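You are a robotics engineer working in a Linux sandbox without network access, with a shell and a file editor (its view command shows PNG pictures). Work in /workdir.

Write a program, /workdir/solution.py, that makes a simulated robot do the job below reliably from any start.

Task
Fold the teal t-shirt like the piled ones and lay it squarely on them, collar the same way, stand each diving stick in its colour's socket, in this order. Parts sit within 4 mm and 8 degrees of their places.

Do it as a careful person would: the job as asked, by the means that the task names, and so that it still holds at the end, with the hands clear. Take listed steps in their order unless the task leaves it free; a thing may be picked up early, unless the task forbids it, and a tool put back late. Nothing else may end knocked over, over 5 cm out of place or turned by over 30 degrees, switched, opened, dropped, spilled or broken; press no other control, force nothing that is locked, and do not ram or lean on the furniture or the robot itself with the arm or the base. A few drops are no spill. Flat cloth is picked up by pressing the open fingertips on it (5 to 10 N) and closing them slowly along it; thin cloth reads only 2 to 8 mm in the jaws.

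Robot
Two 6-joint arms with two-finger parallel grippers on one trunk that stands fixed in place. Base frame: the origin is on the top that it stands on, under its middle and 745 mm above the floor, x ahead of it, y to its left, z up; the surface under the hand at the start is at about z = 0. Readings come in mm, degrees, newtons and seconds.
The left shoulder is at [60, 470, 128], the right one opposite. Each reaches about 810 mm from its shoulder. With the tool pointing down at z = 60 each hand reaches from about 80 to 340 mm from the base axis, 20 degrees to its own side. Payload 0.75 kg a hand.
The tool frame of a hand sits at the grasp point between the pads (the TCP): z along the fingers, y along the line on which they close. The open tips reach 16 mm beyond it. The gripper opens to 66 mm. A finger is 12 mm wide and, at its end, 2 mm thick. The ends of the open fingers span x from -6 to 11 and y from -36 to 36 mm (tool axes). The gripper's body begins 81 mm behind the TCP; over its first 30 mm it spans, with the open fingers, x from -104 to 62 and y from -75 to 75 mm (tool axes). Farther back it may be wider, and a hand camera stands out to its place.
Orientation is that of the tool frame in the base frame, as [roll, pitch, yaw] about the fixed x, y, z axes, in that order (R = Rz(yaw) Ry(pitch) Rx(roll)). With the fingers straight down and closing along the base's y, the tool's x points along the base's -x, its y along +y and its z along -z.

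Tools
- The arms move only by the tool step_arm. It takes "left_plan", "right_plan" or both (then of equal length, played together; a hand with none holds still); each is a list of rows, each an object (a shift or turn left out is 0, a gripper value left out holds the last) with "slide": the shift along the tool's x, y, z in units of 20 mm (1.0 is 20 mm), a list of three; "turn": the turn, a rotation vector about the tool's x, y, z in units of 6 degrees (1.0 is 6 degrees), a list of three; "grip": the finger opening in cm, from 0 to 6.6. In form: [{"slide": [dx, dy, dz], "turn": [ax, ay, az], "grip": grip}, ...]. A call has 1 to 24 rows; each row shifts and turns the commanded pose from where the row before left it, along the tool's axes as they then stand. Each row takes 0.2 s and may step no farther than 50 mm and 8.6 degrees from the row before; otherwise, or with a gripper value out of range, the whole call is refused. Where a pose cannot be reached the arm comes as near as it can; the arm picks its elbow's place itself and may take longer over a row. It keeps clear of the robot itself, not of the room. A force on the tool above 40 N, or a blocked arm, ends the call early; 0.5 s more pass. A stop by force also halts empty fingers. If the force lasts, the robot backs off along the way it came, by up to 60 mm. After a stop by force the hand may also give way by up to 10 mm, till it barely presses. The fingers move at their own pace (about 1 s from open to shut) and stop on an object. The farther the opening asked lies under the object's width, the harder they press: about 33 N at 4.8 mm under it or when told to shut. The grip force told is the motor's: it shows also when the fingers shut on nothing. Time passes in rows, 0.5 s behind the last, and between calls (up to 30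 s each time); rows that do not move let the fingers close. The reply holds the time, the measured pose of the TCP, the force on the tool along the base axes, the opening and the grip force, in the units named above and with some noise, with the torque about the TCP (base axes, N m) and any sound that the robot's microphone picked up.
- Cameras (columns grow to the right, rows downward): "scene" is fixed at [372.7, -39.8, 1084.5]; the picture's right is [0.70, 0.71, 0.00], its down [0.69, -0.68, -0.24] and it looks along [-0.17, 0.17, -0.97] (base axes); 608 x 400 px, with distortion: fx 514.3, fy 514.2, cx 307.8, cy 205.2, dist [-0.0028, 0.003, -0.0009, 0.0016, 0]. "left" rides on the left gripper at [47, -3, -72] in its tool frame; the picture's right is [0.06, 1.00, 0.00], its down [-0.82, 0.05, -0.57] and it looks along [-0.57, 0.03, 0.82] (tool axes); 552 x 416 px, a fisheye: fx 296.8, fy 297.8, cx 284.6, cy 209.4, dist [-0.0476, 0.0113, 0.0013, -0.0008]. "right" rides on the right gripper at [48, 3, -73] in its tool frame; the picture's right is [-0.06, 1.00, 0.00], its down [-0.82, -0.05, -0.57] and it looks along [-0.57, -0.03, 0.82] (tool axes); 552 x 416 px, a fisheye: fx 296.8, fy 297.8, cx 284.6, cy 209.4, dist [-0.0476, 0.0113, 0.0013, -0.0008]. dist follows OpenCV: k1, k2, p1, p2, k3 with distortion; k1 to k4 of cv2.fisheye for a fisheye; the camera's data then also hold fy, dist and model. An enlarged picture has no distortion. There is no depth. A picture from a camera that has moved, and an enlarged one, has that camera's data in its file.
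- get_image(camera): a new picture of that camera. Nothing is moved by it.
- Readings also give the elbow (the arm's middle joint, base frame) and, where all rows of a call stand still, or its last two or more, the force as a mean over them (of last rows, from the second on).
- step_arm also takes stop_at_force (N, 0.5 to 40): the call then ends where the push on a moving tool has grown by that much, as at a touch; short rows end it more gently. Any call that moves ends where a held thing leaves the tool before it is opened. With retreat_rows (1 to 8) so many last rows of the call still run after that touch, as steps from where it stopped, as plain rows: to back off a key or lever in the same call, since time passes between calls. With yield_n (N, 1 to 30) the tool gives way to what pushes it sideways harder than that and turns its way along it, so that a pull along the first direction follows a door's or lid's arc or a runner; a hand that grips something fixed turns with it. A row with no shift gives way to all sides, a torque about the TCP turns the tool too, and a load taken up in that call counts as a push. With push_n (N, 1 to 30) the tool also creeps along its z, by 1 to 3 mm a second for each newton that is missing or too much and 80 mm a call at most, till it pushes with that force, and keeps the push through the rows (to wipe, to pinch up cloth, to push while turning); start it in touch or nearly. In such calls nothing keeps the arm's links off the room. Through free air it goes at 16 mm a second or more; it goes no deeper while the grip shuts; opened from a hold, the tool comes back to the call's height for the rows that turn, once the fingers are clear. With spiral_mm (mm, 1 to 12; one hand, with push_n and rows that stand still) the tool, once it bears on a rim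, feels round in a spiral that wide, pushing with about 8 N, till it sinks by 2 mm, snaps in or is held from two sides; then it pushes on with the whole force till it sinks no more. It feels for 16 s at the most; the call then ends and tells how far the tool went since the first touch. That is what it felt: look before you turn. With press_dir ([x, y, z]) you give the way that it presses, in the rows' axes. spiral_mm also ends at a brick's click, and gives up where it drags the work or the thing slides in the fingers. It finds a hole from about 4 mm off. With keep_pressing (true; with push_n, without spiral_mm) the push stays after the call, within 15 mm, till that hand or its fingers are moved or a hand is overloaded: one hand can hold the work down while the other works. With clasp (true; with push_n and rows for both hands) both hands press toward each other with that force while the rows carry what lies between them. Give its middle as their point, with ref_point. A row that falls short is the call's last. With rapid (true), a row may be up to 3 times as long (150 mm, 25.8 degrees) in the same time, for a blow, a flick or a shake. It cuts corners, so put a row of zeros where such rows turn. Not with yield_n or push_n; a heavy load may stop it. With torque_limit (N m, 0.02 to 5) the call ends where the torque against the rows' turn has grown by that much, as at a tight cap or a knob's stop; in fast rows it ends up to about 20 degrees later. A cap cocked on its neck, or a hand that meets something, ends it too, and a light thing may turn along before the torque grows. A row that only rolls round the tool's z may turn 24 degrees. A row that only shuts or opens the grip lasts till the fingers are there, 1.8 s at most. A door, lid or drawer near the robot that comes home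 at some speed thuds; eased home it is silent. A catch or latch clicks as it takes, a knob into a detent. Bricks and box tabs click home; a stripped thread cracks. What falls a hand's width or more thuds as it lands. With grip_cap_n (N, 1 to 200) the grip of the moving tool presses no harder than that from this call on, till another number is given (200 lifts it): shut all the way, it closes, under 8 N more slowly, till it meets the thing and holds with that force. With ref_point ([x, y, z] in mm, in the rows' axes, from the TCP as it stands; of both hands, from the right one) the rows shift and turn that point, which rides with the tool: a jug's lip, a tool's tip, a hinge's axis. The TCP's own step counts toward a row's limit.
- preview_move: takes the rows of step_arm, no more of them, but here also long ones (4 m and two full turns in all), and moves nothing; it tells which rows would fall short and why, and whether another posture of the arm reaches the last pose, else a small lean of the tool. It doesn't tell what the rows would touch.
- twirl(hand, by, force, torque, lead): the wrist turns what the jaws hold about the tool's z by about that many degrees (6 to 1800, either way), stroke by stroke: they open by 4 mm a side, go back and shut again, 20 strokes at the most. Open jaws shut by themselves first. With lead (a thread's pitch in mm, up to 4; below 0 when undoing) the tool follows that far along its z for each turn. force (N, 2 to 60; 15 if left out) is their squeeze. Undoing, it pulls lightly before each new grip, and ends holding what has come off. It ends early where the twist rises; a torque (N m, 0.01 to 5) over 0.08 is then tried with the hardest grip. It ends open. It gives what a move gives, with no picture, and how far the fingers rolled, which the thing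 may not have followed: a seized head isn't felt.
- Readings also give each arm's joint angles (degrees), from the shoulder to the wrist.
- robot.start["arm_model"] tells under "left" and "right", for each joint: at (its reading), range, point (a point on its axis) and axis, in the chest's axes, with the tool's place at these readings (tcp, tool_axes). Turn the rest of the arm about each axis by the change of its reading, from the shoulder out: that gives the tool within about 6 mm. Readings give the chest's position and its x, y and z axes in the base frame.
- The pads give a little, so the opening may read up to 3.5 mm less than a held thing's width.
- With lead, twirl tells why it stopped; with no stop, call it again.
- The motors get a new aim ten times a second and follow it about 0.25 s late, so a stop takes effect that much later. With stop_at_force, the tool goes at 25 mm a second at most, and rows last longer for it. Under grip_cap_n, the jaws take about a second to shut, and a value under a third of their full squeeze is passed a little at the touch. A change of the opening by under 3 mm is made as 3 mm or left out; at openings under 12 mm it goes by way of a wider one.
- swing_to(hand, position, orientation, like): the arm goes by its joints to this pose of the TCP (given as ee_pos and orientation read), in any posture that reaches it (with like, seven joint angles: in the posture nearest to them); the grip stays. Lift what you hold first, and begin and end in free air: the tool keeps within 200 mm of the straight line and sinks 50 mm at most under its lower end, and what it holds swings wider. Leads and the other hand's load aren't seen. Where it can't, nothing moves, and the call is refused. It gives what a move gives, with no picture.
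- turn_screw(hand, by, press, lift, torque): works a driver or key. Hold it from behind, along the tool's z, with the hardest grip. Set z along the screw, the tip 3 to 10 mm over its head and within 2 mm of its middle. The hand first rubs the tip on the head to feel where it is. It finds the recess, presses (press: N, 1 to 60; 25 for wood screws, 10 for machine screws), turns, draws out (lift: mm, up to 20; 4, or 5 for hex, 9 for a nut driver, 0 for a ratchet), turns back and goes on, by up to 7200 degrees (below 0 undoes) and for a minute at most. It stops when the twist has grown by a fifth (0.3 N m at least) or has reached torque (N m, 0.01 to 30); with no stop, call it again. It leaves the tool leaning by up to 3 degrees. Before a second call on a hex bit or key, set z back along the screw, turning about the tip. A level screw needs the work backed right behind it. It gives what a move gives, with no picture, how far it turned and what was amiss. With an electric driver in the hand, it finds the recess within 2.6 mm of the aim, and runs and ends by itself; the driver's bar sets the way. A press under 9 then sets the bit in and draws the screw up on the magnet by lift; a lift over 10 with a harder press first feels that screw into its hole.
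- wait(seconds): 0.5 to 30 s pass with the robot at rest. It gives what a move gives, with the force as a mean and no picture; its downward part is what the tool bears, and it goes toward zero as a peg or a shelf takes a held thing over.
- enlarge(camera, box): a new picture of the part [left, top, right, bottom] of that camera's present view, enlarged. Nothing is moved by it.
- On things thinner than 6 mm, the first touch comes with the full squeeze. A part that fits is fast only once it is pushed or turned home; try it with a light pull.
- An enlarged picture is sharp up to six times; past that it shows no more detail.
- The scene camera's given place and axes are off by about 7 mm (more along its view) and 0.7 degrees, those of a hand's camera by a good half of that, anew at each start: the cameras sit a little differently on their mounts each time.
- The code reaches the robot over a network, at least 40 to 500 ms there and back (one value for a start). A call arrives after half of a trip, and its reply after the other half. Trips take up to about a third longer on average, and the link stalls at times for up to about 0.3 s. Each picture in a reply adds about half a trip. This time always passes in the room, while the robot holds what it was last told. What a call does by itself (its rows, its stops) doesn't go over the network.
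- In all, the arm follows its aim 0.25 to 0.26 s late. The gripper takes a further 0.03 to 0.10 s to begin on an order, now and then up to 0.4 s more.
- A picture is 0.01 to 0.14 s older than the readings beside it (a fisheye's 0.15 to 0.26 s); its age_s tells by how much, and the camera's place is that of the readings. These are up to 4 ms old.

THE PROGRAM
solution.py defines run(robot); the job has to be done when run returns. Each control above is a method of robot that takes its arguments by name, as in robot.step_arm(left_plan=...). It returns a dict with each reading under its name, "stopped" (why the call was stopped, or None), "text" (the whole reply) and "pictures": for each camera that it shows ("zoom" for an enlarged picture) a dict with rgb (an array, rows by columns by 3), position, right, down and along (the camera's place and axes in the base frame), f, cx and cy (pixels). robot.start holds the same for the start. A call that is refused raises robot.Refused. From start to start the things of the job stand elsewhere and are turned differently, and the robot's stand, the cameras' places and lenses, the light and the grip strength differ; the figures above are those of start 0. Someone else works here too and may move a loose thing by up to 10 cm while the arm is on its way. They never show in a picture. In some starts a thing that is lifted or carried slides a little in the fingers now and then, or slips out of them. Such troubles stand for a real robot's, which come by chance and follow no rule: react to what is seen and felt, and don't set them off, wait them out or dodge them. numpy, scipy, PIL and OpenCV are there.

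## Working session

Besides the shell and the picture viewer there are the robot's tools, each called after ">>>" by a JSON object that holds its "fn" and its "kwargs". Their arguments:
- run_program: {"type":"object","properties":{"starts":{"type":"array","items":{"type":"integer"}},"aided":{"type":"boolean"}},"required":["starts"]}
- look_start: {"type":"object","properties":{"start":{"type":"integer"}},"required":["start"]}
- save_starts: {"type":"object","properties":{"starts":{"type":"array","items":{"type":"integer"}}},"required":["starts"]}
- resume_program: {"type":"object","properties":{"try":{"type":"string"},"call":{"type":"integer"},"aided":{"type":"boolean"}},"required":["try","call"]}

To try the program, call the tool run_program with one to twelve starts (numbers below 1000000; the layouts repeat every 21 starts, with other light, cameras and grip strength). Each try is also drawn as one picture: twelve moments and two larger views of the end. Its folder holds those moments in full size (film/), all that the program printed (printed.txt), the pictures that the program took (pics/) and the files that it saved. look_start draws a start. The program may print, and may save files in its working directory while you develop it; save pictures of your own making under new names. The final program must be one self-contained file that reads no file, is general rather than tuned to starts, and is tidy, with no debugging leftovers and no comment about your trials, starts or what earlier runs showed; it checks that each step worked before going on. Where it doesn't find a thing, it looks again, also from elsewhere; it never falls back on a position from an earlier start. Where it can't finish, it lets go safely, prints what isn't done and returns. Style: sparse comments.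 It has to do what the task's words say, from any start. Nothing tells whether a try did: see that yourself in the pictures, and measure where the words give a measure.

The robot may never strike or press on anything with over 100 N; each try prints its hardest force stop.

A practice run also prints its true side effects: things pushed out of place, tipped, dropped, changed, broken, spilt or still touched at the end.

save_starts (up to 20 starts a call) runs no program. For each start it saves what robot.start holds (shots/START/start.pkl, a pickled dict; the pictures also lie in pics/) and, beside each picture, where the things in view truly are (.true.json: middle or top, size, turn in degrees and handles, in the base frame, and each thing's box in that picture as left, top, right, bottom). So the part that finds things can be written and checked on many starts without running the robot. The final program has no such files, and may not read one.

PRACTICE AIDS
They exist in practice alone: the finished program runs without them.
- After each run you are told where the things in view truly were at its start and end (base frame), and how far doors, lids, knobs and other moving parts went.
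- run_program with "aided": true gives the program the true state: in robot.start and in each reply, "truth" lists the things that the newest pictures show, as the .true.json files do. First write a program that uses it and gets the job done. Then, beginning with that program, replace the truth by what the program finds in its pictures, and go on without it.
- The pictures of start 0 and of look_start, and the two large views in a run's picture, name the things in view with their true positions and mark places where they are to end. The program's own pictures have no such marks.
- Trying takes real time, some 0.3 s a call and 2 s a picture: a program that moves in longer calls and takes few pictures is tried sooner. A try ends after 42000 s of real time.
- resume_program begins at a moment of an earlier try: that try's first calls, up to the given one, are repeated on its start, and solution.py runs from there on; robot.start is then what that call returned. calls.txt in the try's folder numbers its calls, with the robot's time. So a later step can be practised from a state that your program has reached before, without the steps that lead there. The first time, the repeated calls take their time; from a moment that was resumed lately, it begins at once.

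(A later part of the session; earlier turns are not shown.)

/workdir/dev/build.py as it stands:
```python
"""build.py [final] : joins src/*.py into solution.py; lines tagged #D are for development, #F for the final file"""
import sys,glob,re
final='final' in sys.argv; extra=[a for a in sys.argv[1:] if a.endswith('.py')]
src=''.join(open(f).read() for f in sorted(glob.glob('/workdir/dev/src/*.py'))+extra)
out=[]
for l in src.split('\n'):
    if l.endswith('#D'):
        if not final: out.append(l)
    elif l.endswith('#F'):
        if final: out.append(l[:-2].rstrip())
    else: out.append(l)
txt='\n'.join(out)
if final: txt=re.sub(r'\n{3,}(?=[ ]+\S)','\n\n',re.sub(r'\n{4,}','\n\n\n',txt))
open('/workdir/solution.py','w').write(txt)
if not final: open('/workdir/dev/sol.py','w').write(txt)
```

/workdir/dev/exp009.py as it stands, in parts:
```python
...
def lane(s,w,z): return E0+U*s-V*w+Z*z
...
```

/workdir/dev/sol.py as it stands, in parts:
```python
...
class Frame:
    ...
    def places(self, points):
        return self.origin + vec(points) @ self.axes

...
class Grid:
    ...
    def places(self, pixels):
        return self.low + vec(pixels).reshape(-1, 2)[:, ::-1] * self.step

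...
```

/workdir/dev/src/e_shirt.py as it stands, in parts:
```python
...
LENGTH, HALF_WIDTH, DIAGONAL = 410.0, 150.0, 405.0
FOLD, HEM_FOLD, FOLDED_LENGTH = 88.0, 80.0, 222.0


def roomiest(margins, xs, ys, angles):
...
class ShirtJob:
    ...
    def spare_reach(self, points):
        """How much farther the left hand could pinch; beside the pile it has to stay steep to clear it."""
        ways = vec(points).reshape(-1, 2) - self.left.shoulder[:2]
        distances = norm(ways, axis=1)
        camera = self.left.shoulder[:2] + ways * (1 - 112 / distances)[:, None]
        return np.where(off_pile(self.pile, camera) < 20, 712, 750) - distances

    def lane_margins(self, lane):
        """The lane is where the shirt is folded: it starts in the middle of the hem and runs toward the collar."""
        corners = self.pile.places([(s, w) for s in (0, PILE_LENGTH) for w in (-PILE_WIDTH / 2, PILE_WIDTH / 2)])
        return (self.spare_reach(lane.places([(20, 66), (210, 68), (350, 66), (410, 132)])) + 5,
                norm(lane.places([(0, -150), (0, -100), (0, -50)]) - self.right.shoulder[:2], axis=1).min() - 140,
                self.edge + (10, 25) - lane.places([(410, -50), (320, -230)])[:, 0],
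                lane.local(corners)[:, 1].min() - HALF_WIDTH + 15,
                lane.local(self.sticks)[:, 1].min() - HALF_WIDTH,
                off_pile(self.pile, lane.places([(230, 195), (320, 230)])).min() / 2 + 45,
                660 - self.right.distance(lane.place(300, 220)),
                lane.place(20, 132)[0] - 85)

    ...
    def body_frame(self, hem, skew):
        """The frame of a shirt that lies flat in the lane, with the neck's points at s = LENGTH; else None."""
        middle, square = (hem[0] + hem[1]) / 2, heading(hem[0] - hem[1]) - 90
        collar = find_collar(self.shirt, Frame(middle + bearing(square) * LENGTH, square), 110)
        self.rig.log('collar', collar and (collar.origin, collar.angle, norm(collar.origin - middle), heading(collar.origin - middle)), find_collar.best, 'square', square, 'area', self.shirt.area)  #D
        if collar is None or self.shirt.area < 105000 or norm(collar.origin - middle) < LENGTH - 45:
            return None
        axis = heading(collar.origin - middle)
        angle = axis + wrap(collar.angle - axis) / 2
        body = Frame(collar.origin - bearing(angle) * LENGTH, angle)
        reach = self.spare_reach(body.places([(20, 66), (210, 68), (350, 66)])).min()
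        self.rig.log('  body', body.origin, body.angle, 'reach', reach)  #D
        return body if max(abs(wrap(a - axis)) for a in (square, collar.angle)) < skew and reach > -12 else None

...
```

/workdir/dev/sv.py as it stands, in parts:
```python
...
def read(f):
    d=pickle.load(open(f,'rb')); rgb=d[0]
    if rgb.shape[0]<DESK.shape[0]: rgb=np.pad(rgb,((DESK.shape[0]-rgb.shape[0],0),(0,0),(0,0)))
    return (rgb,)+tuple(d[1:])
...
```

```bash
cd /workdir/dev; python build.py; (timeout 560 python fake3.py 0 2 3 4 5 6 7 8 9 10 > /tmp/f1.txt 2>&1 &) ; timeout 560 python fake3.py 11 12 13 14 15 16 17 18 19 20 > /tmp/f2.txt 2>&1; sleep 15; cat /tmp/f1.txt /tmp/f2.txt; for k in $(seq 0 20); do echo "== $k"; grep -h -E "\] (lane|bed|slant) |TROUBLE|UPSET|Trace" /tmp/fake_start$k/log.txt | cut -c1-200 | sed 's/^\[[^]]*\] //'; grep -h -E "plan .* cost" /tmp/fake_start$k/log.txt | awk '{for(i=1;i<=NF;i++) if($i=="cost") printf "%s%d ", substr($(i-1),1,1), $(i+1)}'; echo; grep -c nudged /tmp/fake_start$k/log.txt; done
```

```text
0 end 297.9 True
EXC KeyError('teal t-shirt') [('spread', 1121), ('aided_body', 1145)]
2 end 205.9 0
3 end 269.2 True
4 end 290.5 True
5 end 269.6 True
6 end 274.7 True
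7 end 276.0 True
8 end 281.0 True
9 end 285.0 True
10 end 292.4 True
11 end 288.4 True
EXC KeyError('teal t-shirt') [('spread', 1121), ('aided_body', 1145)]
12 end 210.4 0
13 end 293.2 True
14 end 271.7 True
15 end 277.5 True
16 end 274.8 True
17 end 275.3 True
18 end 291.2 True
19 end 288.1 True
  no ik left [ 383. -137.   25.]
  no ik left [ 383. -137.   25.]
20 end 303.3 True
== 0
lane [110.0, -160.0] 0.0 edge 562.0 [187, 136, 64, 77, 28, 52, 157, 97, 109, 80, 25, 45]
bed [380.0, -130.0] 85.0 [80, 159, 213, 88, 132, 45, 43, 42]
slant [230.0, -410.0] 55.0 [75, 100, 186, 221, 98, 70, 87, 85, 148, 56, 40]
l10 r4 l37 r13 r0 r0 r1 r0 l7 r1 l13 r21 
0
== 1
lane [160.0, -320.0] 21.0 edge 562.0 [28, 50, 30, 77, 7, 11, 46, 56, 19, 49, 108, 46]
bed [360.0, -170.0] 90.0 [53, 106, 216, 72, 152, 41, 47, 45]
slant [230.0, -425.0] 55.0 [63, 85, 92, 70, 113, 83, 73, 85, 86, 39, 51]
l13 r5 l34 r19 r0 r0 r0 r0 l9 r0 l15 r6 
0
== 2
lane [170.0, -350.0] 21.0 edge 560.0 [-3, -20, -1, 48, 7, -1, 34, -25, 20, 29, 127, 56]
bed [440.0, -130.0] 75.0 [50, 81, 85, 96, 70, 33, 43, 38]
slant [215.0, -440.0] 55.0 [59, 70, 78, 34, 128, 90, 62, 98, 57, 34, 51]
Traceback (most recent call last):
l33 r6 l73 r37 l76 r34 
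0
== 3
lane [160.0, -310.0] 18.0 edge 562.0 [37, 47, 20, 62, 6, 7, 52, 101, 8, 69, 100, 53]
bed [360.0, -160.0] 90.0 [62, 138, 67, 72, 152, 41, 46, 45]
slant [245.0, -410.0] 55.0 [66, 99, 105, 99, 100, 78, 85, 70, 55, 42, 50]
l12 r5 l54 r33 r0 r0 r0 r0 l11 r1 l19 r7 
1
== 4
lane [110.0, -160.0] 0.0 edge 562.0 [149, 98, 63, 77, 28, 52, 157, 37, 58, 50, 25, 45]
bed [380.0, -130.0] 85.0 [80, 137, 173, 88, 132, 45, 43, 42]
slant [200.0, -440.0] 55.0 [67, 70, 113, 159, 129, 85, 68, 115, 130, 45, 40]
l11 r7 l69 r30 r4 r0 r2 r0 l8 r1 l14 r9 
1
== 5
lane [160.0, -280.0] 27.0 edge 560.0 [67, 108, 100, 152, 37, 22, 35, 65, 47, 38, 73, 33]
bed [380.0, -130.0] 85.0 [80, 151, 170, 86, 130, 45, 43, 42]
slant [200.0, -440.0] 55.0 [67, 71, 146, 97, 129, 85, 68, 113, 145, 45, 54]
l11 r7 l38 r45 r0 r0 r0 r0 l4 r0 l11 r4 
2
== 6
lane [160.0, -310.0] 18.0 edge 562.0 [37, 9, 19, 62, 6, 7, 52, 28, 2, 39, 100, 53]
bed [420.0, -120.0] 80.0 [69, 83, 78, 83, 92, 37, 42, 40]
slant [200.0, -425.0] 50.0 [46, 96, 116, 94, 95, 70, 94, 87, 65, 38, 52]
l16 r5 l40 r27 r0 r0 r0 r0 l11 r1 l34 r13 
0
== 7
lane [160.0, -300.0] 21.0 edge 562.0 [47, 68, 46, 92, 16, 11, 46, 49, 30, 52, 91, 46]
bed [380.0, -150.0] 85.0 [62, 102, 123, 88, 132, 45, 45, 42]
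slant [260.0, -410.0] 55.0 [57, 97, 111, 109, 102, 87, 83, 55, 71, 40, 51]
l12 r4 l28 r19 r16 r0 r0 r0 l7 r0 l15 r7 
0
== 8
lane [100.0, -160.0] 0.0 edge 560.0 [188, 102, 69, 84, 25, 60, 165, 43, 108, 42, 30, 35]
bed [380.0, -130.0] 85.0 [80, 141, 206, 86, 130, 45, 43, 42]
slant [200.0, -440.0] 55.0 [67, 70, 117, 164, 129, 85, 68, 113, 177, 46, 40]
l11 r7 l43 r21 r1 r0 r1 r0 l12 r1 l12 r6 
0
== 9
lane [170.0, -330.0] 21.0 edge 560.0 [16, -2, 16, 63, 13, -1, 34, -13, 22, 35, 111, 56]
bed [420.0, -120.0] 80.0 [69, 72, 87, 81, 90, 37, 42, 40]
slant [215.0, -440.0] 55.0 [59, 70, 92, 43, 128, 90, 62, 98, 64, 33, 51]
l14 r6 l51 r23 r0 r0 r0 r0 l16 r0 l54 r10 
0
== 10
lane [160.0, -340.0] 21.0 edge 562.0 [8, -7, 13, 61, 1, 11, 46, -12, -2, 15, 124, 46]
bed [460.0, -100.0] 75.0 [64, 41, 53, 78, 52, 29, 40, 38]
slant [230.0, -440.0] 55.0 [50, 69, 35, 35, 128, 97, 58, 85, 55, 37, 51]
l15 r5 l52 r33 r2 r0 r0 r0 l90 r4 l59 r2 
0
== 11
lane [110.0, -160.0] 0.0 edge 562.0 [187, 136, 63, 77, 28, 52, 157, 31, 111, 70, 25, 45]
bed [380.0, -130.0] 85.0 [80, 190, 243, 88, 132, 45, 43, 42]
slant [215.0, -425.0] 55.0 [71, 85, 191, 160, 113, 77, 76, 100, 176, 53, 40]
l10 r5 l39 r16 r1 r0 r2 r0 l8 r1 l15 r7 
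0
== 12
lane [160.0, -320.0] 18.0 edge 560.0 [-11, 0, 11, 54, 2, 5, 50, -15, -4, 39, 108, 53]
bed [420.0, -130.0] 80.0 [60, 42, 55, 81, 90, 37, 43, 40]
slant [200.0, -440.0] 60.0 [99, 58, 34, 44, 149, 92, 56, 142, 31, 32, 47]
Traceback (most recent call last):
l12 r10 l63 r26 l67 r21 
0
== 13
lane [110.0, -160.0] 0.0 edge 562.0 [187, 98, 63, 77, 28, 52, 157, 47, 63, 65, 25, 45]
bed [380.0, -130.0] 85.0 [80, 118, 174, 88, 132, 45, 43, 42]
slant [245.0, -410.0] 55.0 [66, 99, 167, 167, 100, 78, 84, 70, 107, 52, 40]
l10 r5 l35 r13 r1 r0 r1 r0 l8 r1 l13 r14 
0
== 14
lane [120.0, -180.0] 0.0 edge 560.0 [166, 76, 42, 56, 12, 40, 145, 35, 34, 38, 36, 55]
bed [380.0, -140.0] 85.0 [71, 123, 129, 86, 130, 45, 44, 42]
slant [200.0, -425.0] 50.0 [46, 96, 98, 110, 95, 70, 94, 85, 97, 39, 43]
l14 r5 l42 r23 r1 r1 r0 r0 l12 r1 l15 r5 
0
== 15
lane [100.0, -160.0] 0.0 edge 560.0 [188, 140, 69, 84, 25, 60, 165, 45, 89, 46, 30, 35]
bed [380.0, -130.0] 85.0 [80, 152, 192, 86, 130, 45, 43, 42]
slant [200.0, -425.0] 55.0 [80, 86, 116, 143, 114, 71, 82, 113, 146, 45, 40]
l10 r6 l44 r21 r1 r0 r15 r0 l12 r1 l12 r5 
0
== 16
lane [160.0, -300.0] 15.0 edge 562.0 [46, 7, 9, 47, 1, 3, 58, 1, -4, 43, 92, 60]
bed [420.0, -140.0] 80.0 [52, 86, 108, 83, 92, 37, 44, 40]
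slant [215.0, -440.0] 55.0 [59, 70, 97, 98, 128, 90, 62, 100, 62, 31, 48]
l33 r6 l45 r23 r0 r0 r0 r0 l11 r2 l35 r13 
0
== 17
lane [160.0, -260.0] 30.0 edge 562.0 [87, 137, 135, 189, 53, 32, 35, 154, 116, 91, 55, 26]
bed [380.0, -130.0] 85.0 [80, 239, 250, 88, 132, 45, 43, 42]
slant [200.0, -425.0] 55.0 [80, 85, 203, 225, 114, 71, 81, 115, 228, 66, 54]
l10 r6 l27 r29 r0 r0 r0 r0 l4 r0 l12 r27 
1
== 18
lane [160.0, -300.0] 24.0 edge 562.0 [48, 41, 65, 115, 21, 17, 41, 30, 57, 38, 91, 40]
bed [380.0, -140.0] 85.0 [71, 82, 165, 88, 132, 45, 44, 42]
slant [245.0, -410.0] 55.0 [66, 99, 153, 108, 100, 78, 85, 70, 111, 46, 52]
l12 r4 l32 r36 r0 r0 r3 r0 l6 r0 l17 r15 
0
== 19
lane [160.0, -300.0] 24.0 edge 562.0 [48, 41, 65, 115, 21, 17, 41, 32, 26, 34, 91, 40]
bed [380.0, -160.0] 85.0 [53, 112, 184, 88, 132, 45, 46, 42]
slant [215.0, -425.0] 55.0 [72, 85, 65, 48, 113, 77, 77, 100, 97, 31, 52]
l12 r6 l28 r23 r0 r0 r16 r0 l7 r0 l19 r3 
0
== 20
lane [100.0, -160.0] 0.0 edge 562.0 [188, 140, 69, 84, 25, 62, 167, 150, 241, 92, 30, 35]
bed [380.0, -130.0] 85.0 [80, 268, 339, 88, 132, 45, 43, 42]
slant [200.0, -425.0] 55.0 [80, 86, 233, 254, 114, 71, 82, 115, 295, 73, 40]
l10 r6 l44 r20 r1 r0 r1 r0 l11 r1 l16 r13 
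0
```

```bash
cd /workdir/dev; python - <<'E'
import re
p='src/e_shirt.py'; s=open(p).read()
s=s.replace("""        reach = self.spare_reach(body.places([(20, 66), (210, 68), (350, 66)])).min()
""","""        reach = self.spare_reach(body.places(LEFT_GRIPS)).min() - min(self.spare_reach(self.lane.places(LEFT_GRIPS)).min(), 0)
""")
s=s.replace("(self.spare_reach(lane.places([(20, 66), (210, 68), (350, 66), (410, 132)])) + 5,","(self.spare_reach(lane.places([*LEFT_GRIPS, (410, 132)])) + 5,")
s=s.replace("FOLD, HEM_FOLD, FOLDED_LENGTH = 88.0, 80.0, 222.0\n","FOLD, HEM_FOLD, FOLDED_LENGTH = 88.0, 80.0, 222.0\nLEFT_GRIPS = (20, 66), (210, 68), (350, 66)\n")
open(p,'w').write(s)
E
python build.py; python fake3.py 2 12; for k in 2 12; do grep -E "plan .* cost|nudged|body" /tmp/fake_start$k/log.txt | cut -c1-170; done; grep -h nudged /tmp/fake_start{3,4,5,17}/log.txt; cat fake2.py | head -90
```

```text
2 end 273.8 True
12 end 295.2 True
[57 t=83.4 r=11]   plan left cost 33.4 n 17 dips [50, 46, 41, 51, 56, 62, 62, 68, 68, 68, 68, 68, 68, 68, 68, 62, 56]
[57 t=83.4 r=12]   plan right cost 6.4 n 17 dips [90, 90, 90, 90, 90, 90, 90, 90, 90, 90, 90, 90, 90, 90, 80, 70, 70]
[75 t=114.3 r=13]   plan left cost 73.3 n 27 dips [70, 62, 62, 62, 56, 50, 44, 38, 30, 20, 5, 5, -10, -10, -8, 5, 15, 19, 28, 38, 44, 50, 56, 62, 62, 62, 62]
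[75 t=114.3 r=13]   plan right cost 37.9 n 27 dips [55, 55, 70, 80, 90, 90, 90, 90, 70, 68, 49, 46, 28, 28, 24, 28, 28, 46, 49, 68, 80, 80, 80, 80, 80, 80, 80]
[96 t=156.4 r=14]   body [168.8, -349.4] 20.8 reach 0.3
[96 t=156.4 r=14]   plan right cost 0.1 n 5 dips [90, 90, 90, 90, 90]
[103 t=166.0 r=14]   plan right cost 0.3 n 5 dips [90, 90, 90, 90, 90]
[116 t=180.3 r=15]   plan right cost 2.2 n 8 dips [70, 80, 80, 80, 80, 80, 80, 80]
[116 t=180.3 r=15]    nudged right [405.1, -36.1, 102.7] [405.1, -36.1, 102.7] 8.0
[123 t=192.1 r=15]   plan right cost 0.2 n 8 dips [90, 90, 90, 90, 90, 90, 90, 90]
[134 t=206.9 r=15]   plan left cost 35.3 n 12 dips [38, 41, 38, 38, 38, 38, 38, 38, 38, 38, 38, 35]
[134 t=206.9 r=16]   plan right cost 1.3 n 12 dips [80, 80, 80, 80, 80, 80, 80, 80, 80, 80, 80, 80]
[151 t=239.2 r=17]   plan left cost 87.7 n 21 dips [44, 44, 44, 38, 30, 20, 20, 30, 44, 50, 56, 62, 62, 62, 62, 62, 62, 62, 62, 62, 62]
[151 t=239.2 r=17]   plan right cost 11.0 n 21 dips [80, 80, 80, 80, 80, 80, 80, 80, 80, 80, 80, 62, 50, 50, 50, 62, 68, 68, 68, 68, 68]
[60 t=86.4 r=12]   plan left cost 12.0 n 18 dips [50, 46, 46, 51, 56, 62, 62, 62, 62, 62, 62, 62, 68, 68, 68, 68, 68, 68]
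[60 t=86.4 r=12]   plan right cost 10.3 n 18 dips [80, 80, 80, 80, 80, 80, 80, 80, 90, 80, 90, 80, 80, 80, 80, 70, 55, 55]
[80 t=119.9 r=13]   plan left cost 63.7 n 26 dips [62, 56, 56, 56, 56, 56, 50, 44, 38, 30, 19, 5, 5, 19, 28, 38, 44, 56, 62, 70, 70, 70, 62, 70, 70, 70]
[80 t=119.9 r=14]   plan right cost 26.2 n 26 dips [55, 55, 70, 80, 90, 90, 90, 90, 70, 70, 49, 46, 28, 46, 49, 70, 90, 90, 90, 90, 90, 90, 90, 90, 90, 90]
[103 t=163.8 r=15]   body [158.1, -318.9] 17.9 reach 1.3
[103 t=163.8 r=15]   plan right cost 0.1 n 5 dips [90, 90, 90, 90, 90]
[111 t=176.7 r=15]   plan right cost 0.5 n 5 dips [80, 80, 80, 80, 80]
[123 t=194.2 r=15]   plan right cost 0.1 n 8 dips [90, 90, 90, 90, 90, 90, 90, 90]
[131 t=206.1 r=16]   plan right cost 0.2 n 8 dips [90, 90, 90, 90, 90, 90, 90, 90]
[143 t=221.8 r=16]   plan left cost 63.5 n 12 dips [50, 50, 50, 50, 50, 44, 44, 44, 44, 44, 44, 44]
[143 t=221.8 r=16]   plan right cost 2.2 n 12 dips [80, 80, 80, 80, 80, 80, 80, 80, 80, 80, 80, 80]
[164 t=258.0 r=17]   plan left cost 45.1 n 20 dips [56, 50, 50, 44, 38, 30, 20, 38, 50, 56, 56, 51, 43, 46, 56, 62, 62, 62, 62, 62]
[164 t=258.0 r=18]   plan right cost 2.2 n 20 dips [80, 80, 80, 80, 80, 80, 80, 80, 80, 80, 80, 80, 80, 80, 80, 80, 80, 80, 80, 80]
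[162 t=256.3 r=32]    nudged right [334.3, 11.4, 174.9] [334.3, 11.4, 174.9] 8.0
[163 t=277.6 r=33]    nudged right [324.0, 36.4, 174.9] [324.0, 36.4, 174.9] 12.0
[82 t=139.4 r=26]    nudged left [111.4, -140.5, 160.0] [111.4, -140.5, 160.0] 8.0
[158 t=256.7 r=32]    nudged right [331.2, 52.1, 177.4] [331.2, 52.1, 177.4] 8.0
[165 t=261.4 r=35]    nudged right [217.5, 115.1, 173.2] [217.5, 115.1, 173.2] 8.0
"""kinematic dry run with a crude renderer (sticks, sockets, pile, optional cloth polygon)"""
import sys,os,pickle,json,importlib; sys.path.insert(0,'/workdir/dev')
import sol; from sol import *
from scipy.spatial.transform import Rotation as Rot
SOCK={'purple':(-50,-25),'green':(-50,25),'pink':(0,-25),'yellow':(0,25),'blue':(50,-25),'red':(50,25)}
RGB={'pink':(200,100,145),'red':(150,35,30),'yellow':(200,160,30),'green':(50,115,60),'blue':(45,70,140),'purple':(95,55,135),'teal':(45,100,110)}
class Fake:
    class Refused(Exception): pass
    def __init__(s,k):
        s.start=pickle.load(open(f'/workdir/shots/{k%21}/start.pkl','rb')); s.c=dict(s.start); s.arms={h:Arm(h,s.start) for h in('left','right')}
        s.T={t['name']:t for c in('scene','left','right') for t in json.load(open(f'/workdir/shots/{k%21}/pics/000_{c}.true.json'))['things']}
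        s.start['truth']=list(s.T.values()); s.cloth=None; s.rel={}; s.held=0
        for h in s.arms:
            p=s.start['pictures'][h]; P,R=s.pose(h); s.rel[h]=(R.T@(vec(p['position'])-P),R.T@np.column_stack([p[k] for k in('right','down','along')]))
    def pose(s,h): return vec(s.c[h+'_ee_pos']),Rot.from_euler('xyz',s.c[h+'_orientation'],degrees=True).as_matrix()
    def step_arm(s,**k):
        c=s.c=dict(s.c); c['stopped']=None
        for h,arm in s.arms.items():
            rows=k.get(h+'_plan')
            if not rows: continue
            assert len(rows)<=24
            p,R=s.pose(h); q=np.delete(c[h+'_joint angles'],2); m=3 if k.get('rapid') else 1
            for r in rows:
                d=vec(r.get('slide',[0,0,0]))*20; w=vec(r.get('turn',[0,0,0]))*6
                assert norm(d)<=50*m and norm(w)<=8.6*m,(d,w)
                p=p+R@d; R=R@turned(w); e=arm.inverse((p,R),q)
                if e is None: print('  no ik',h,p.round())
                else:
                    if np.abs(e-q).max()>45: print('  jump',h,q.round(),e.round())
                    q=e
                low=min((p+R@vec(x,y,z))[2] for x,y,z in[(-104,75,-81),(-104,-75,-81),(62,75,-81),(62,-75,-81),(0,0,16)])
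                if low<-1: print('  low',h,p.round(),round(low))
                if 'grip' in r and r['grip']>1 and c[h+'_width']<4 and (h=='right'): s.releases=getattr(s,'releases',0)+1
                if 'grip' in r: c[h+'_width']=max(3 if s.cloth is not None else 16,r['grip']*10)
            if 'push_n' in k: p=p-UP*(42 if 'spiral_mm' in k else max(0,min(40,(p+R[:,2]*16)[2]-3)))
            c[h+'_ee_pos']=p.tolist(); c[h+'_orientation']=Rot.from_matrix(R).as_euler('xyz',degrees=True).tolist(); c[h+'_joint angles']=np.insert(q,2,0).tolist(); n=len(rows)
        (p0,R0),(p1,R1)=s.pose('left'),s.pose('right'); box=vec([(x,y,z) for x in(-104,-20,62) for y in(-75,0,75) for z in(-81,-111)]+[(0,0,16)])
        gap=clearance((p0,R0),p1+box@R1.T,20)
        if gap<15: print('  hands near',round(gap),p0.round(),p1.round())
        c['text']=''; c['t']=round(c['t']+.7+.2*n,1); return c
    def wait(s,seconds): return s.c
    def get_image(s,camera):
        p=dict(s.start['pictures'][camera]); P,R=s.pose(camera); p['position']=P+R@s.rel[camera][0]; F=R@s.rel[camera][1]
        for i,k in enumerate(('right','down','along')): p[k]=F[:,i]
        im=np.zeros((416,552,3),np.uint8); im[:]=(155,125,90); p['rgb']=im; v=View(p,s.arms[camera],np.zeros(6),(P,R)); a=np.radians(np.arange(0,360,30))
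        def solid(X,col,hull=True):
            u=v.pixels(X,v.given); u=cv2.convexHull(u.astype(np.float32)) if hull else u; cv2.fillPoly(im,[(u*16).astype(np.int32)],col,cv2.LINE_AA,4)
        dense=lambda Q:np.vstack([np.linspace(x,y,8) for x,y in zip(Q,np.roll(Q,-1,0))])
        solid(dense(vec([[565,-900,0],[565,900,0],[1500,900,0],[1500,-900,0]])),(250,225,200),False)
        t=s.T['folded white t-shirt']; u=at(bearing(t['yaw']-90),0); n=vec(-u[1],u[0],0); C=at(t['centre'],42)
        solid(dense(vec([C+u*x+n*y for x,y in[(-90,-94),(-114,-45),(-100,0),(-114,45),(-90,94),(114,94),(114,-94)]])),(160,158,155),False); solid([C+u*45+vec(np.cos(x),np.sin(x),0)*42 for x in a],(190,148,55))
        if s.cloth is not None: solid(dense(vec([at(x,4) for x in s.cloth(s)])),RGB['teal'],False)
        S=vec(s.T['diving stick stand']['centre'])
        for c in SOCK:
            C=vec(s.T[c+' diving stick']['centre']); solid(np.vstack([C+[0,e,0]+np.outer(np.cos(a),[9,0,0])+np.outer(np.sin(a),[0,0,8]) for e in(-60,60)]),RGB[c])
            ring=lambda r,z:np.column_stack([S[0]+SOCK[c][0]+r*np.cos(a),S[1]+SOCK[c][1]+r*np.sin(a),0*a+z])
            solid(np.vstack([ring(15,8),ring(15,36)]),RGB[c]); solid(ring(10,36),(15,15,15))
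        return {'pictures':{camera:p},'truth':s.start['truth']}
if __name__=='__main__':
    for k in map(int,sys.argv[1:]):
        d=f'/tmp/fake_start{k}'; os.system(f'rm -rf {d}'); os.makedirs(d); os.chdir(d); f=Fake(k)
        if hasattr(sol,'FAKE_CLOTH'): f.cloth=sol.FAKE_CLOTH
        try: sol.run(f); print(k,'ok',f.c['t'])
        except Exception as e:
            import traceback; print(k,'FAIL',[(x.name,x.lineno) for x in traceback.extract_tb(e.__traceback__)][1:],repr(e))
```

```bash
cd /workdir/dev; timeout 500 python fake3.py sticks 1 17 2>&1 | tail -20; tail -30 /tmp/fake_start1/log.txt | cut -c1-220
```

```text
EXC TypeError("unsupported operand type(s) for +: 'float' and 'tuple'") [('<lambda>', 969), ('lane_margins', 1008)]
Not done (diving sticks): not standing in their sockets: the purple, blue, red, green stick
1 end 525.0 0
EXC TypeError("unsupported operand type(s) for +: 'float' and 'tuple'") [('<lambda>', 969), ('lane_margins', 1008)]
Not done (diving sticks): not standing in their sockets: the purple, blue, red, green stick
17 end 499.4 0
[291 t=480.4 r=16] lifted l:[470, 349, 159] F[0, 1, 0] w16 g0.0 
[292 t=485.3 r=16] high l:[336, 347, 239] F[0, 1, 0] w16 g0.0 
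[293 t=485.3 r=16]   in hand [0.0, -0.0, 0.0] 0.0 [False, False]
[293 t=485.3 r=16]   mouth [-1.7, -0.2] 0.8400566
[296 t=489.6 r=16]   pressed 3.9 [0.4, 1.0, -0.1] 16
[300 t=495.1 r=16] plan blue [16, 9, 8, -1]
[301 t=498.4 r=16] over l:[534, 250, 19] F[0, 1, 0] w36.0 g0.0 
[302 t=500.5 r=16] touch l:[534, 250, 1] F[0, 1, 0] w36.0 g0.0 
[303 t=501.4 r=16] shut l:[534, 250, 1] F[0, 1, 0] w16 g0.0 
[304 t=502.9 r=16] lifted l:[534, 250, 159] F[0, 1, 0] w16 g0.0 
[305 t=506.4 r=16] high l:[349, 329, 239] F[0, 1, 0] w16 g0.0 
[306 t=506.4 r=16]   in hand [0.0, 0.0, -0.0] 0.0 [False, False]
[306 t=506.4 r=16]   mouth [0.9, 0.2] 0.81740975
[309 t=510.7 r=16]   pressed 3.9 [0.4, 1.0, -0.1] 16
[313 t=515.8 r=16] check red 9.5
[313 t=515.8 r=16] check blue 9.5
[313 t=515.8 r=16] check yellow 26.2
[313 t=515.8 r=16] check purple 8.5
[313 t=515.8 r=16] check pink 24.3
[313 t=515.8 r=16] check green 9.9
[315 t=518.3 r=16] check red 10.1
[315 t=518.3 r=16] check blue 8.5
[315 t=518.3 r=16] check purple 8.3
[315 t=518.3 r=16] check green 10.4
[317 t=522.2 r=16] check red 9.5
[317 t=522.2 r=16] check blue 10.1
[317 t=522.2 r=16] check purple 8.5
[317 t=522.2 r=16] check green 9.7
[317 t=522.2 r=16] TROUBLE not standing in their sockets: the purple, blue, red, green stick
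[319 t=525.0 r=16] END []
```

```bash
cd /workdir/dev; sed -i 's/self.edge + (10, 25) - lane/self.edge + vec(10, 25) - lane/' src/e_shirt.py; python build.py; python fake3.py 5 | tail -3; rm -rf src_013; cp -r src src_013
```

```text
5 end 282.3 True
```

>>> {"fn": "run_program", "kwargs": {"starts": [64,65,69,72,73,77,79,81,82,80,66,75], "aided": true}}

```text
start 64: the program ran to its end; ended at 767 s after 629 calls; force stops 3, the hardest at 61 N; side effects: none; picture: runs/013_start64/film.png
truly, at the start (base frame, mm): teal t-shirt middle [274.0, -259.0, 26.0], its own corners (two of the hem, then the upper outer ends) [[256.0, -263.0, 1.0], [315.0, -293.0, 1.0], [353.0, -312.0, 5.0], [179.0, -234.0, 1.0]], the middle of its top edge [337.0, -356.0, 1.0], 24% lying open; red diving stick middle [469.0, 310.0, 8.0], turned -30.0 degrees; yellow diving stick middle [526.0, 62.0, 8.0], turned 125.0 degrees; green diving stick middle [382.0, 171.0, 8.0], turned -25.0 degrees; blue diving stick middle [532.0, 211.0, 8.0], turned 6.0 degrees; pink diving stick middle [409.0, 328.0, 8.0], turned 38.0 degrees; purple diving stick middle [466.0, 144.0, 8.0], turned 148.0 degrees; folded white t-shirt middle [210.0, 43.0, 31.0], turned 94.0 degrees; folded orange t-shirt middle [208.0, 49.0, 10.0], turned 92.0 degrees; diving stick stand middle [295.0, 335.0, 18.0], turned -180.0 degrees
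truly, at the end (base frame, mm): teal t-shirt middle [379.0, -211.0, 5.0], its own corners (two of the hem, then the upper outer ends) [[146.0, -340.0, 9.0], [181.0, -86.0, 11.0], [502.0, -16.0, 2.0], [488.0, -345.0, 15.0]], the middle of its top edge [571.0, -229.0, 1.0], 90% lying open; red diving stick middle [469.0, 310.0, 8.0], turned -30.0 degrees; yellow diving stick middle [526.0, 62.0, 8.0], turned 125.0 degrees; green diving stick middle [382.0, 171.0, 8.0], turned -25.0 degrees; blue diving stick middle [532.0, 211.0, 8.0], turned 6.0 degrees; pink diving stick middle [409.0, 328.0, 8.0], turned 38.0 degrees; purple diving stick middle [466.0, 144.0, 8.0], turned 148.0 degrees; diving stick stand middle [295.0, 335.0, 18.0], turned -180.0 degrees; folded white t-shirt middle [210.0, 43.0, 31.0], turned 94.0 degrees; folded orange t-shirt middle [208.0, 49.0, 10.0], turned 92.0 degrees
Not done (t-shirt): the t-shirt is not folded onto the pile
Not done (diving sticks): not standing in their sockets: the pink, red, blue, yellow, purple, green stick

start 65: the program ran to its end; ended at 702 s after 391 calls; force stops 0; side effects: none; picture: runs/013_start65/film.png
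truly, at the start (base frame, mm): teal t-shirt middle [340.0, -396.0, 26.0], its own corners (two of the hem, then the upper outer ends) [[322.0, -392.0, 1.0], [364.0, -444.0, 1.0], [392.0, -476.0, 5.0], [264.0, -334.0, 1.0]], the middle of its top edge [359.0, -510.0, 1.0], 24% lying open; red diving stick middle [469.0, 210.0, 8.0], turned -30.0 degrees; yellow diving stick middle [519.0, 25.0, 8.0], turned 142.0 degrees; green diving stick middle [407.0, 59.0, 8.0], turned -17.0 degrees; blue diving stick middle [512.0, 196.0, 8.0], turned 12.0 degrees; pink diving stick middle [411.0, 208.0, 8.0], turned 29.0 degrees; purple diving stick middle [469.0, 35.0, 8.0], turned 173.0 degrees; folded white t-shirt middle [228.0, -49.0, 31.0], turned 76.0 degrees; diving stick stand middle [295.0, 235.0, 18.0], turned -180.0 degrees; folded orange t-shirt middle [232.0, -40.0, 10.0], turned 74.0 degrees
truly, at the end (base frame, mm): teal t-shirt middle [265.0, -59.0, 58.0], its own corners (two of the hem, then the upper outer ends) [[147.0, -116.0, 50.0], [220.0, 26.0, 52.0], [218.0, -23.0, 75.0], [250.0, -57.0, 61.0]], the middle of its top edge [174.0, -31.0, 43.0], 29% lying open; red diving stick middle [345.0, 260.0, 66.0], turned -140.0 degrees; yellow diving stick middle [296.0, 258.0, 66.0], turned -139.0 degrees; green diving stick middle [245.0, 258.0, 66.0], turned 29.0 degrees; blue diving stick middle [345.0, 210.0, 66.0], turned -91.0 degrees; pink diving stick middle [296.0, 209.0, 66.0], turned -160.0 degrees; purple diving stick middle [245.0, 208.0, 66.0], turned 11.0 degrees

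start 69: the program ran to its end; ended at 595 s after 358 calls; force stops 0; side effects: none; picture: runs/013_start69/film.png
truly, at the start (base frame, mm): teal t-shirt middle [335.0, -318.0, 26.0], its own corners (two of the hem, then the upper outer ends) [[317.0, -326.0, 1.0], [382.0, -344.0, 1.0], [423.0, -354.0, 5.0], [236.0, -312.0, 1.0]], the middle of its top edge [415.0, -400.0, 1.0], 24% lying open; red diving stick middle [471.0, 201.0, 8.0], turned -35.0 degrees; yellow diving stick middle [513.0, 23.0, 8.0], turned 112.0 degrees; green diving stick middle [427.0, 41.0, 8.0], turned -12.0 degrees; blue diving stick middle [520.0, 257.0, 8.0], turned 16.0 degrees; pink diving stick middle [405.0, 262.0, 8.0], turned 27.0 degrees; purple diving stick middle [470.0, 60.0, 8.0], turned 162.0 degrees; folded white t-shirt middle [226.0, 38.0, 31.0], turned 75.0 degrees; diving stick stand middle [295.0, 235.0, 18.0], turned -180.0 degrees; folded orange t-shirt middle [230.0, 46.0, 10.0], turned 72.0 degrees
truly, at the end (base frame, mm): teal t-shirt middle [251.0, 40.0, 52.0], its own corners (two of the hem, then the upper outer ends) [[171.0, -7.0, 43.0], [222.0, 122.0, 53.0], [218.0, 178.0, 1.0], [264.0, 57.0, 57.0]], the middle of its top edge [134.0, -27.0, 63.0], 33% lying open; red diving stick middle [344.0, 261.0, 66.0], turned -130.0 degrees; yellow diving stick middle [293.0, 260.0, 66.0], turned -146.0 degrees; green diving stick middle [244.0, 260.0, 66.0], turned -8.0 degrees; blue diving stick middle [345.0, 209.0, 66.0], turned 60.0 degrees; pink diving stick middle [293.0, 210.0, 66.0], turned -92.0 degrees; purple diving stick middle [244.0, 210.0, 66.0], turned -9.0 degrees

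start 72: the program ran to its end; ended at 547 s after 337 calls; force stops 0; side effects: none; picture: runs/013_start72/film.png
truly, at the start (base frame, mm): teal t-shirt middle [336.0, -294.0, 26.0], its own corners (two of the hem, then the upper outer ends) [[318.0, -291.0, 1.0], [361.0, -342.0, 1.0], [388.0, -374.0, 5.0], [259.0, -233.0, 1.0]], the middle of its top edge [356.0, -408.0, 1.0], 24% lying open; red diving stick middle [460.0, 200.0, 8.0], turned -34.0 degrees; yellow diving stick middle [527.0, 49.0, 8.0], turned 117.0 degrees; green diving stick middle [425.0, 51.0, 8.0], turned -8.0 degrees; blue diving stick middle [528.0, 219.0, 8.0], turned 10.0 degrees; pink diving stick middle [416.0, 249.0, 8.0], turned 54.0 degrees; purple diving stick middle [483.0, 38.0, 8.0], turned 161.0 degrees; diving stick stand middle [295.0, 235.0, 18.0], turned -180.0 degrees; folded white t-shirt middle [217.0, -27.0, 31.0], turned 82.0 degrees; folded orange t-shirt middle [220.0, -13.0, 10.0], turned 79.0 degrees
truly, at the end (base frame, mm): teal t-shirt middle [240.0, -33.0, 58.0], its own corners (two of the hem, then the upper outer ends) [[195.0, -128.0, 40.0], [261.0, 60.0, 31.0], [220.0, 4.0, 56.0], [180.0, -25.0, 52.0]], the middle of its top edge [120.0, 5.0, 47.0], 30% lying open; red diving stick middle [346.0, 261.0, 66.0], turned -150.0 degrees; yellow diving stick middle [295.0, 261.0, 66.0], turned -139.0 degrees; green diving stick middle [244.0, 260.0, 66.0], turned 20.0 degrees; blue diving stick middle [345.0, 211.0, 66.0], turned -90.0 degrees; pink diving stick middle [295.0, 210.0, 66.0], turned -160.0 degrees; purple diving stick middle [244.0, 210.0, 66.0], turned 16.0 degrees

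start 73: the program ran to its end; ended at 599 s after 308 calls; force stops 0; side effects: none; picture: runs/013_start73/film.png
truly, at the start (base frame, mm): teal t-shirt middle [311.0, -397.0, 26.0], its own corners (two of the hem, then the upper outer ends) [[293.0, -394.0, 1.0], [338.0, -443.0, 1.0], [367.0, -474.0, 5.0], [231.0, -339.0, 1.0]], the middle of its top edge [337.0, -509.0, 1.0], 24% lying open; red diving stick middle [469.0, 210.0, 8.0], turned -30.0 degrees; yellow diving stick middle [517.0, 15.0, 8.0], turned 115.0 degrees; green diving stick middle [421.0, 27.0, 8.0], turned -13.0 degrees; blue diving stick middle [516.0, 198.0, 8.0], turned 2.0 degrees; pink diving stick middle [414.0, 202.0, 8.0], turned 52.0 degrees; purple diving stick middle [470.0, 60.0, 8.0], turned 162.0 degrees; folded white t-shirt middle [240.0, -64.0, 31.0], turned 115.0 degrees; diving stick stand middle [295.0, 235.0, 18.0], turned -180.0 degrees; folded orange t-shirt middle [237.0, -54.0, 10.0], turned 112.0 degrees
truly, at the end (base frame, mm): teal t-shirt middle [369.0, -265.0, 7.0], its own corners (two of the hem, then the upper outer ends) [[165.0, -399.0, 18.0], [126.0, -258.0, 15.0], [492.0, -194.0, 13.0], [455.0, -199.0, 22.0]], the middle of its top edge [559.0, -208.0, 2.0], 55% lying open; red diving stick middle [347.0, 260.0, 66.0], turned -150.0 degrees; yellow diving stick middle [296.0, 259.0, 66.0], turned -140.0 degrees; green diving stick middle [245.0, 258.0, 66.0], turned 60.0 degrees; blue diving stick middle [346.0, 210.0, 66.0], turned -91.0 degrees; pink diving stick middle [296.0, 209.0, 66.0], turned -150.0 degrees; purple diving stick middle [245.0, 209.0, 66.0], turned 8.0 degrees
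Not done (t-shirt): dev time

start 77: the program ran to its end; ended at 550 s after 322 calls; force stops 0; side effects: none; picture: runs/013_start77/film.png
truly, at the start (base frame, mm): teal t-shirt middle [374.0, -334.0, 26.0], its own corners (two of the hem, then the upper outer ends) [[356.0, -335.0, 1.0], [411.0, -372.0, 1.0], [447.0, -395.0, 5.0], [283.0, -297.0, 1.0]], the middle of its top edge [425.0, -437.0, 1.0], 24% lying open; red diving stick middle [461.0, 285.0, 8.0], turned -34.0 degrees; yellow diving stick middle [523.0, 63.0, 8.0], turned 148.0 degrees; green diving stick middle [424.0, 66.0, 8.0], turned -11.0 degrees; blue diving stick middle [506.0, 281.0, 8.0], turned 1.0 degrees; pink diving stick middle [402.0, 305.0, 8.0], turned 40.0 degrees; purple diving stick middle [472.0, 79.0, 8.0], turned 160.0 degrees; diving stick stand middle [295.0, 285.0, 18.0], turned -180.0 degrees; folded white t-shirt middle [261.0, 93.0, 31.0], turned 93.0 degrees; folded orange t-shirt middle [260.0, 100.0, 10.0], turned 91.0 degrees
truly, at the end (base frame, mm): teal t-shirt middle [258.0, -234.0, 9.0], its own corners (two of the hem, then the upper outer ends) [[145.0, -171.0, 17.0], [200.0, -427.0, 4.0], [51.0, -251.0, 4.0], [477.0, -90.0, 14.0]], the middle of its top edge [249.0, -88.0, 5.0], 52% lying open; red diving stick middle [346.0, 309.0, 66.0], turned -139.0 degrees; yellow diving stick middle [294.0, 310.0, 66.0], turned -140.0 degrees; green diving stick middle [245.0, 310.0, 66.0], turned -100.0 degrees; blue diving stick middle [345.0, 259.0, 66.0], turned 69.0 degrees; pink diving stick middle [296.0, 260.0, 66.0], turned -150.0 degrees; purple diving stick middle [245.0, 261.0, 66.0], turned -1.0 degrees; diving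 stick stand middle [295.0, 285.0, 18.0], turned 180.0 degrees
Not done (t-shirt): dev time

start 79: the program ran to its end; ended at 716 s after 422 calls; force stops 0; side effects: none; picture: runs/013_start79/film.png
truly, at the start (base frame, mm): teal t-shirt middle [336.0, -407.0, 26.0], its own corners (two of the hem, then the upper outer ends) [[317.0, -409.0, 1.0], [374.0, -444.0, 1.0], [411.0, -466.0, 5.0], [243.0, -373.0, 1.0]], the middle of its top edge [391.0, -508.0, 1.0], 24% lying open; red diving stick middle [459.0, 224.0, 8.0], turned -34.0 degrees; yellow diving stick middle [521.0, 7.0, 8.0], turned 111.0 degrees; green diving stick middle [431.0, 51.0, 8.0], turned -11.0 degrees; blue diving stick middle [516.0, 214.0, 8.0], turned 26.0 degrees; pink diving stick middle [408.0, 262.0, 8.0], turned 40.0 degrees; purple diving stick middle [469.0, 77.0, 8.0], turned 166.0 degrees; diving stick stand middle [295.0, 235.0, 18.0], turned -180.0 degrees; folded white t-shirt middle [227.0, 11.0, 31.0], turned 73.0 degrees; folded orange t-shirt middle [232.0, 18.0, 10.0], turned 71.0 degrees
truly, at the end (base frame, mm): teal t-shirt middle [253.0, -30.0, 54.0], its own corners (two of the hem, then the upper outer ends) [[151.0, -94.0, 10.0], [251.0, 92.0, 48.0], [183.0, -11.0, 55.0], [229.0, -41.0, 71.0]], the middle of its top edge [137.0, -15.0, 43.0], 27% lying open; red diving stick middle [345.0, 261.0, 66.0], turned -140.0 degrees; yellow diving stick middle [295.0, 261.0, 66.0], turned -146.0 degrees; green diving stick middle [245.0, 259.0, 66.0], turned 3.0 degrees; blue diving stick middle [346.0, 210.0, 66.0], turned -90.0 degrees; pink diving stick middle [296.0, 210.0, 66.0], turned -160.0 degrees; purple diving stick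 middle [193.0, 153.0, 8.0], turned 98.0 degrees
Not done (diving sticks): not standing in their sockets: the purple stick

start 81: the program ran to its end; ended at 638 s after 333 calls; force stops 0; side effects: none; picture: runs/013_start81/film.png
truly, at the start (base frame, mm): teal t-shirt middle [326.0, -217.0, 26.0], its own corners (two of the hem, then the upper outer ends) [[308.0, -212.0, 1.0], [345.0, -267.0, 1.0], [369.0, -302.0, 5.0], [255.0, -148.0, 1.0]], the middle of its top edge [334.0, -332.0, 1.0], 24% lying open; red diving stick middle [462.0, 342.0, 8.0], turned -30.0 degrees; yellow diving stick middle [525.0, 147.0, 8.0], turned 83.0 degrees; green diving stick middle [411.0, 105.0, 8.0], turned 8.0 degrees; blue diving stick middle [522.0, 305.0, 8.0], turned 16.0 degrees; pink diving stick middle [411.0, 298.0, 8.0], turned 26.0 degrees; purple diving stick middle [469.0, 146.0, 8.0], turned 166.0 degrees; folded white t-shirt middle [204.0, 67.0, 31.0], turned 74.0 degrees; folded orange t-shirt middle [209.0, 75.0, 10.0], turned 71.0 degrees; diving stick stand middle [295.0, 335.0, 18.0], turned -180.0 degrees
truly, at the end (base frame, mm): teal t-shirt middle [240.0, 75.0, 55.0], its own corners (two of the hem, then the upper outer ends) [[117.0, 28.0, 43.0], [202.0, 151.0, 55.0], [181.0, 129.0, 46.0], [229.0, 61.0, 51.0]], the middle of its top edge [114.0, 35.0, 62.0], 31% lying open; red diving stick middle [347.0, 357.0, 66.0], turned -130.0 degrees; yellow diving stick middle [297.0, 358.0, 66.0], turned -30.0 degrees; green diving stick middle [245.0, 357.0, 66.0], turned 69.0 degrees; blue diving stick middle [345.0, 307.0, 66.0], turned 79.0 degrees; pink diving stick middle [296.0, 307.0, 66.0], turned -150.0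 degrees; purple diving stick middle [245.0, 307.0, 66.0], turned 9.0 degrees; diving stick stand middle [296.0, 333.0, 18.0], turned -180.0 degrees

start 82: the program ran to its end; ended at 515 s after 296 calls; force stops 0; side effects: swim tee is still touched; picture: runs/013_start82/film.png
truly, at the start (base frame, mm): teal t-shirt middle [348.0, -272.0, 26.0], its own corners (two of the hem, then the upper outer ends) [[330.0, -269.0, 1.0], [373.0, -320.0, 1.0], [401.0, -351.0, 5.0], [270.0, -212.0, 1.0]], the middle of its top edge [369.0, -385.0, 1.0], 24% lying open; red diving stick middle [463.0, 300.0, 8.0], turned -32.0 degrees; yellow diving stick middle [521.0, 150.0, 8.0], turned 89.0 degrees; green diving stick middle [414.0, 105.0, 8.0], turned -2.0 degrees; blue diving stick middle [510.0, 305.0, 8.0], turned -3.0 degrees; pink diving stick middle [412.0, 299.0, 8.0], turned 107.0 degrees; purple diving stick middle [472.0, 90.0, 8.0], turned 169.0 degrees; folded white t-shirt middle [220.0, 27.0, 31.0], turned 109.0 degrees; folded orange t-shirt middle [218.0, 32.0, 10.0], turned 106.0 degrees; diving stick stand middle [295.0, 335.0, 18.0], turned -180.0 degrees
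truly, at the end (base frame, mm): teal t-shirt middle [239.0, -174.0, 14.0], its own corners (two of the hem, then the upper outer ends) [[152.0, -400.0, 57.0], [24.0, -192.0, 2.0], [267.0, 40.0, 52.0], [209.0, -170.0, 1.0]], the middle of its top edge [420.0, -92.0, 2.0], 60% lying open; red diving stick middle [345.0, 359.0, 66.0], turned -129.0 degrees; yellow diving stick middle [295.0, 360.0, 66.0], turned -119.0 degrees; green diving stick middle [244.0, 360.0, 66.0], turned 52.0 degrees; blue diving stick middle [344.0, 310.0, 66.0], turned 81.0 degrees; pink diving stick middle [295.0, 310.0, 66.0], turned -139.0 degrees; purple diving stick middle [244.0, 310.0, 66.0], turned 51.0 degrees; diving stick stand middle [295.0, 335.0, 18.0], turned -180.0 degrees
Not done (t-shirt): dev time

start 80: the program ran to its end; ended at 694 s after 341 calls; force stops 0; side effects: none; picture: runs/013_start80/film.png
truly, at the start (base frame, mm): teal t-shirt middle [298.0, -63.0, 26.0], its own corners (two of the hem, then the upper outer ends) [[280.0, -67.0, 1.0], [339.0, -98.0, 1.0], [377.0, -117.0, 5.0], [203.0, -36.0, 1.0]], the middle of its top edge [360.0, -161.0, 1.0], 24% lying open; red diving stick middle [419.0, 460.0, 8.0], turned -30.0 degrees; yellow diving stick middle [469.0, 306.0, 8.0], turned 138.0 degrees; green diving stick middle [318.0, 198.0, 8.0], turned -23.0 degrees; blue diving stick middle [467.0, 455.0, 8.0], turned 3.0 degrees; pink diving stick middle [377.0, 456.0, 8.0], turned 90.0 degrees; purple diving stick middle [313.0, 336.0, 8.0], turned 144.0 degrees; diving stick stand middle [245.0, 485.0, 18.0], turned -180.0 degrees; folded white t-shirt middle [93.0, 193.0, 31.0], turned 97.0 degrees; folded orange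 t-shirt middle [91.0, 197.0, 10.0], turned 94.0 degrees
truly, at the end (base frame, mm): teal t-shirt middle [264.0, -231.0, 10.0], its own corners (two of the hem, then the upper outer ends) [[215.0, -22.0, 2.0], [466.0, -71.0, 8.0], [193.0, -181.0, 2.0], [120.0, -337.0, 1.0]], the middle of its top edge [210.0, -406.0, 1.0], 56% lying open; red diving stick middle [295.0, 508.0, 66.0], turned 122.0 degrees; yellow diving stick middle [245.0, 509.0, 66.0], turned -98.0 degrees; green diving stick middle [196.0, 509.0, 66.0], turned -79.0 degrees; blue diving stick middle [295.0, 459.0, 66.0], turned 112.0 degrees; pink diving stick middle [244.0, 460.0, 66.0], turned -80.0 degrees; purple diving stick middle [195.0, 460.0, 66.0], turned 81.0 degrees; diving stick stand middle [245.0, 485.0, 18.0], turned 180.0 degrees
Not done (t-shirt): dev time

start 66: the program ran to its end; ended at 601 s after 322 calls; force stops 0; side effects: none; picture: runs/013_start66/film.png
truly, at the start (base frame, mm): teal t-shirt middle [328.0, -341.0, 26.0], its own corners (two of the hem, then the upper outer ends) [[309.0, -339.0, 1.0], [357.0, -386.0, 1.0], [387.0, -416.0, 5.0], [245.0, -287.0, 1.0]], the middle of its top edge [358.0, -452.0, 1.0], 24% lying open; red diving stick middle [411.0, 279.0, 8.0], turned -27.0 degrees; yellow diving stick middle [471.0, 65.0, 8.0], turned 140.0 degrees; green diving stick middle [375.0, 121.0, 8.0], turned -15.0 degrees; blue diving stick middle [468.0, 267.0, 8.0], turned 17.0 degrees; pink diving stick middle [369.0, 260.0, 8.0], turned 32.0 degrees; purple diving stick middle [383.0, -14.0, 8.0], turned -175.0 degrees; folded white t-shirt middle [212.0, 83.0, 31.0], turned 94.0 degrees; folded orange t-shirt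 middle [210.0, 89.0, 10.0], turned 92.0 degrees; diving stick stand middle [245.0, 285.0, 18.0], turned -180.0 degrees
truly, at the end (base frame, mm): teal t-shirt middle [251.0, 91.0, 51.0], its own corners (two of the hem, then the upper outer ends) [[159.0, 22.0, 43.0], [196.0, 186.0, 32.0], [169.0, 81.0, 52.0], [294.0, 120.0, 55.0]], the middle of its top edge [155.0, 5.0, 69.0], 29% lying open; red diving stick middle [295.0, 309.0, 66.0], turned -150.0 degrees; yellow diving stick middle [246.0, 309.0, 66.0], turned -140.0 degrees; green diving stick middle [195.0, 309.0, 66.0], turned 19.0 degrees; blue diving stick middle [296.0, 260.0, 66.0], turned 70.0 degrees; pink diving stick middle [182.0, 222.0, 8.0], turned 85.0 degrees; purple diving stick middle [194.0, 259.0, 66.0], turned -10.0 degrees; diving stick stand middle [245.0, 284.0, 18.0], turned 180.0 degrees

start 75: the program ran to its end; ended at 675 s after 410 calls; force stops 0; side effects: none; picture: runs/013_start75/film.png
truly, at the start (base frame, mm): teal t-shirt middle [291.0, -342.0, 26.0], its own corners (two of the hem, then the upper outer ends) [[273.0, -337.0, 1.0], [311.0, -392.0, 1.0], [335.0, -426.0, 5.0], [219.0, -274.0, 1.0]], the middle of its top edge [300.0, -457.0, 1.0], 24% lying open; red diving stick middle [468.0, 210.0, 8.0], turned -30.0 degrees; yellow diving stick middle [526.0, 53.0, 8.0], turned 124.0 degrees; green diving stick middle [397.0, 31.0, 8.0], turned 4.0 degrees; blue diving stick middle [517.0, 226.0, 8.0], turned 7.0 degrees; pink diving stick middle [416.0, 226.0, 8.0], turned 46.0 degrees; purple diving stick middle [468.0, -7.0, 8.0], turned 161.0 degrees; folded white t-shirt middle [207.0, -74.0, 31.0], turned 109.0 degrees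; diving stick stand middle [295.0, 235.0, 18.0], turned -180.0 degrees; folded orange t-shirt middle [204.0, -69.0, 10.0], turned 107.0 degrees
truly, at the end (base frame, mm): teal t-shirt middle [364.0, -257.0, 5.0], its own corners (two of the hem, then the upper outer ends) [[207.0, -465.0, 2.0], [131.0, -192.0, 2.0], [432.0, -51.0, 1.0], [538.0, -443.0, 11.0]], the middle of its top edge [548.0, -186.0, 2.0], 90% lying open; red diving stick middle [344.0, 260.0, 66.0], turned -141.0 degrees; yellow diving stick middle [295.0, 260.0, 66.0], turned -140.0 degrees; green diving stick middle [245.0, 259.0, 66.0], turned 49.0 degrees; blue diving stick middle [345.0, 210.0, 66.0], turned -91.0 degrees; pink diving stick middle [295.0, 209.0, 66.0], turned -160.0 degrees; purple diving stick middle [244.0, 210.0, 66.0], turned 8.0 degrees; diving stick stand middle [295.0, 235.0, 18.0], turned -180.0 degrees
Not done (t-shirt): the t-shirt is not folded onto the pile
```

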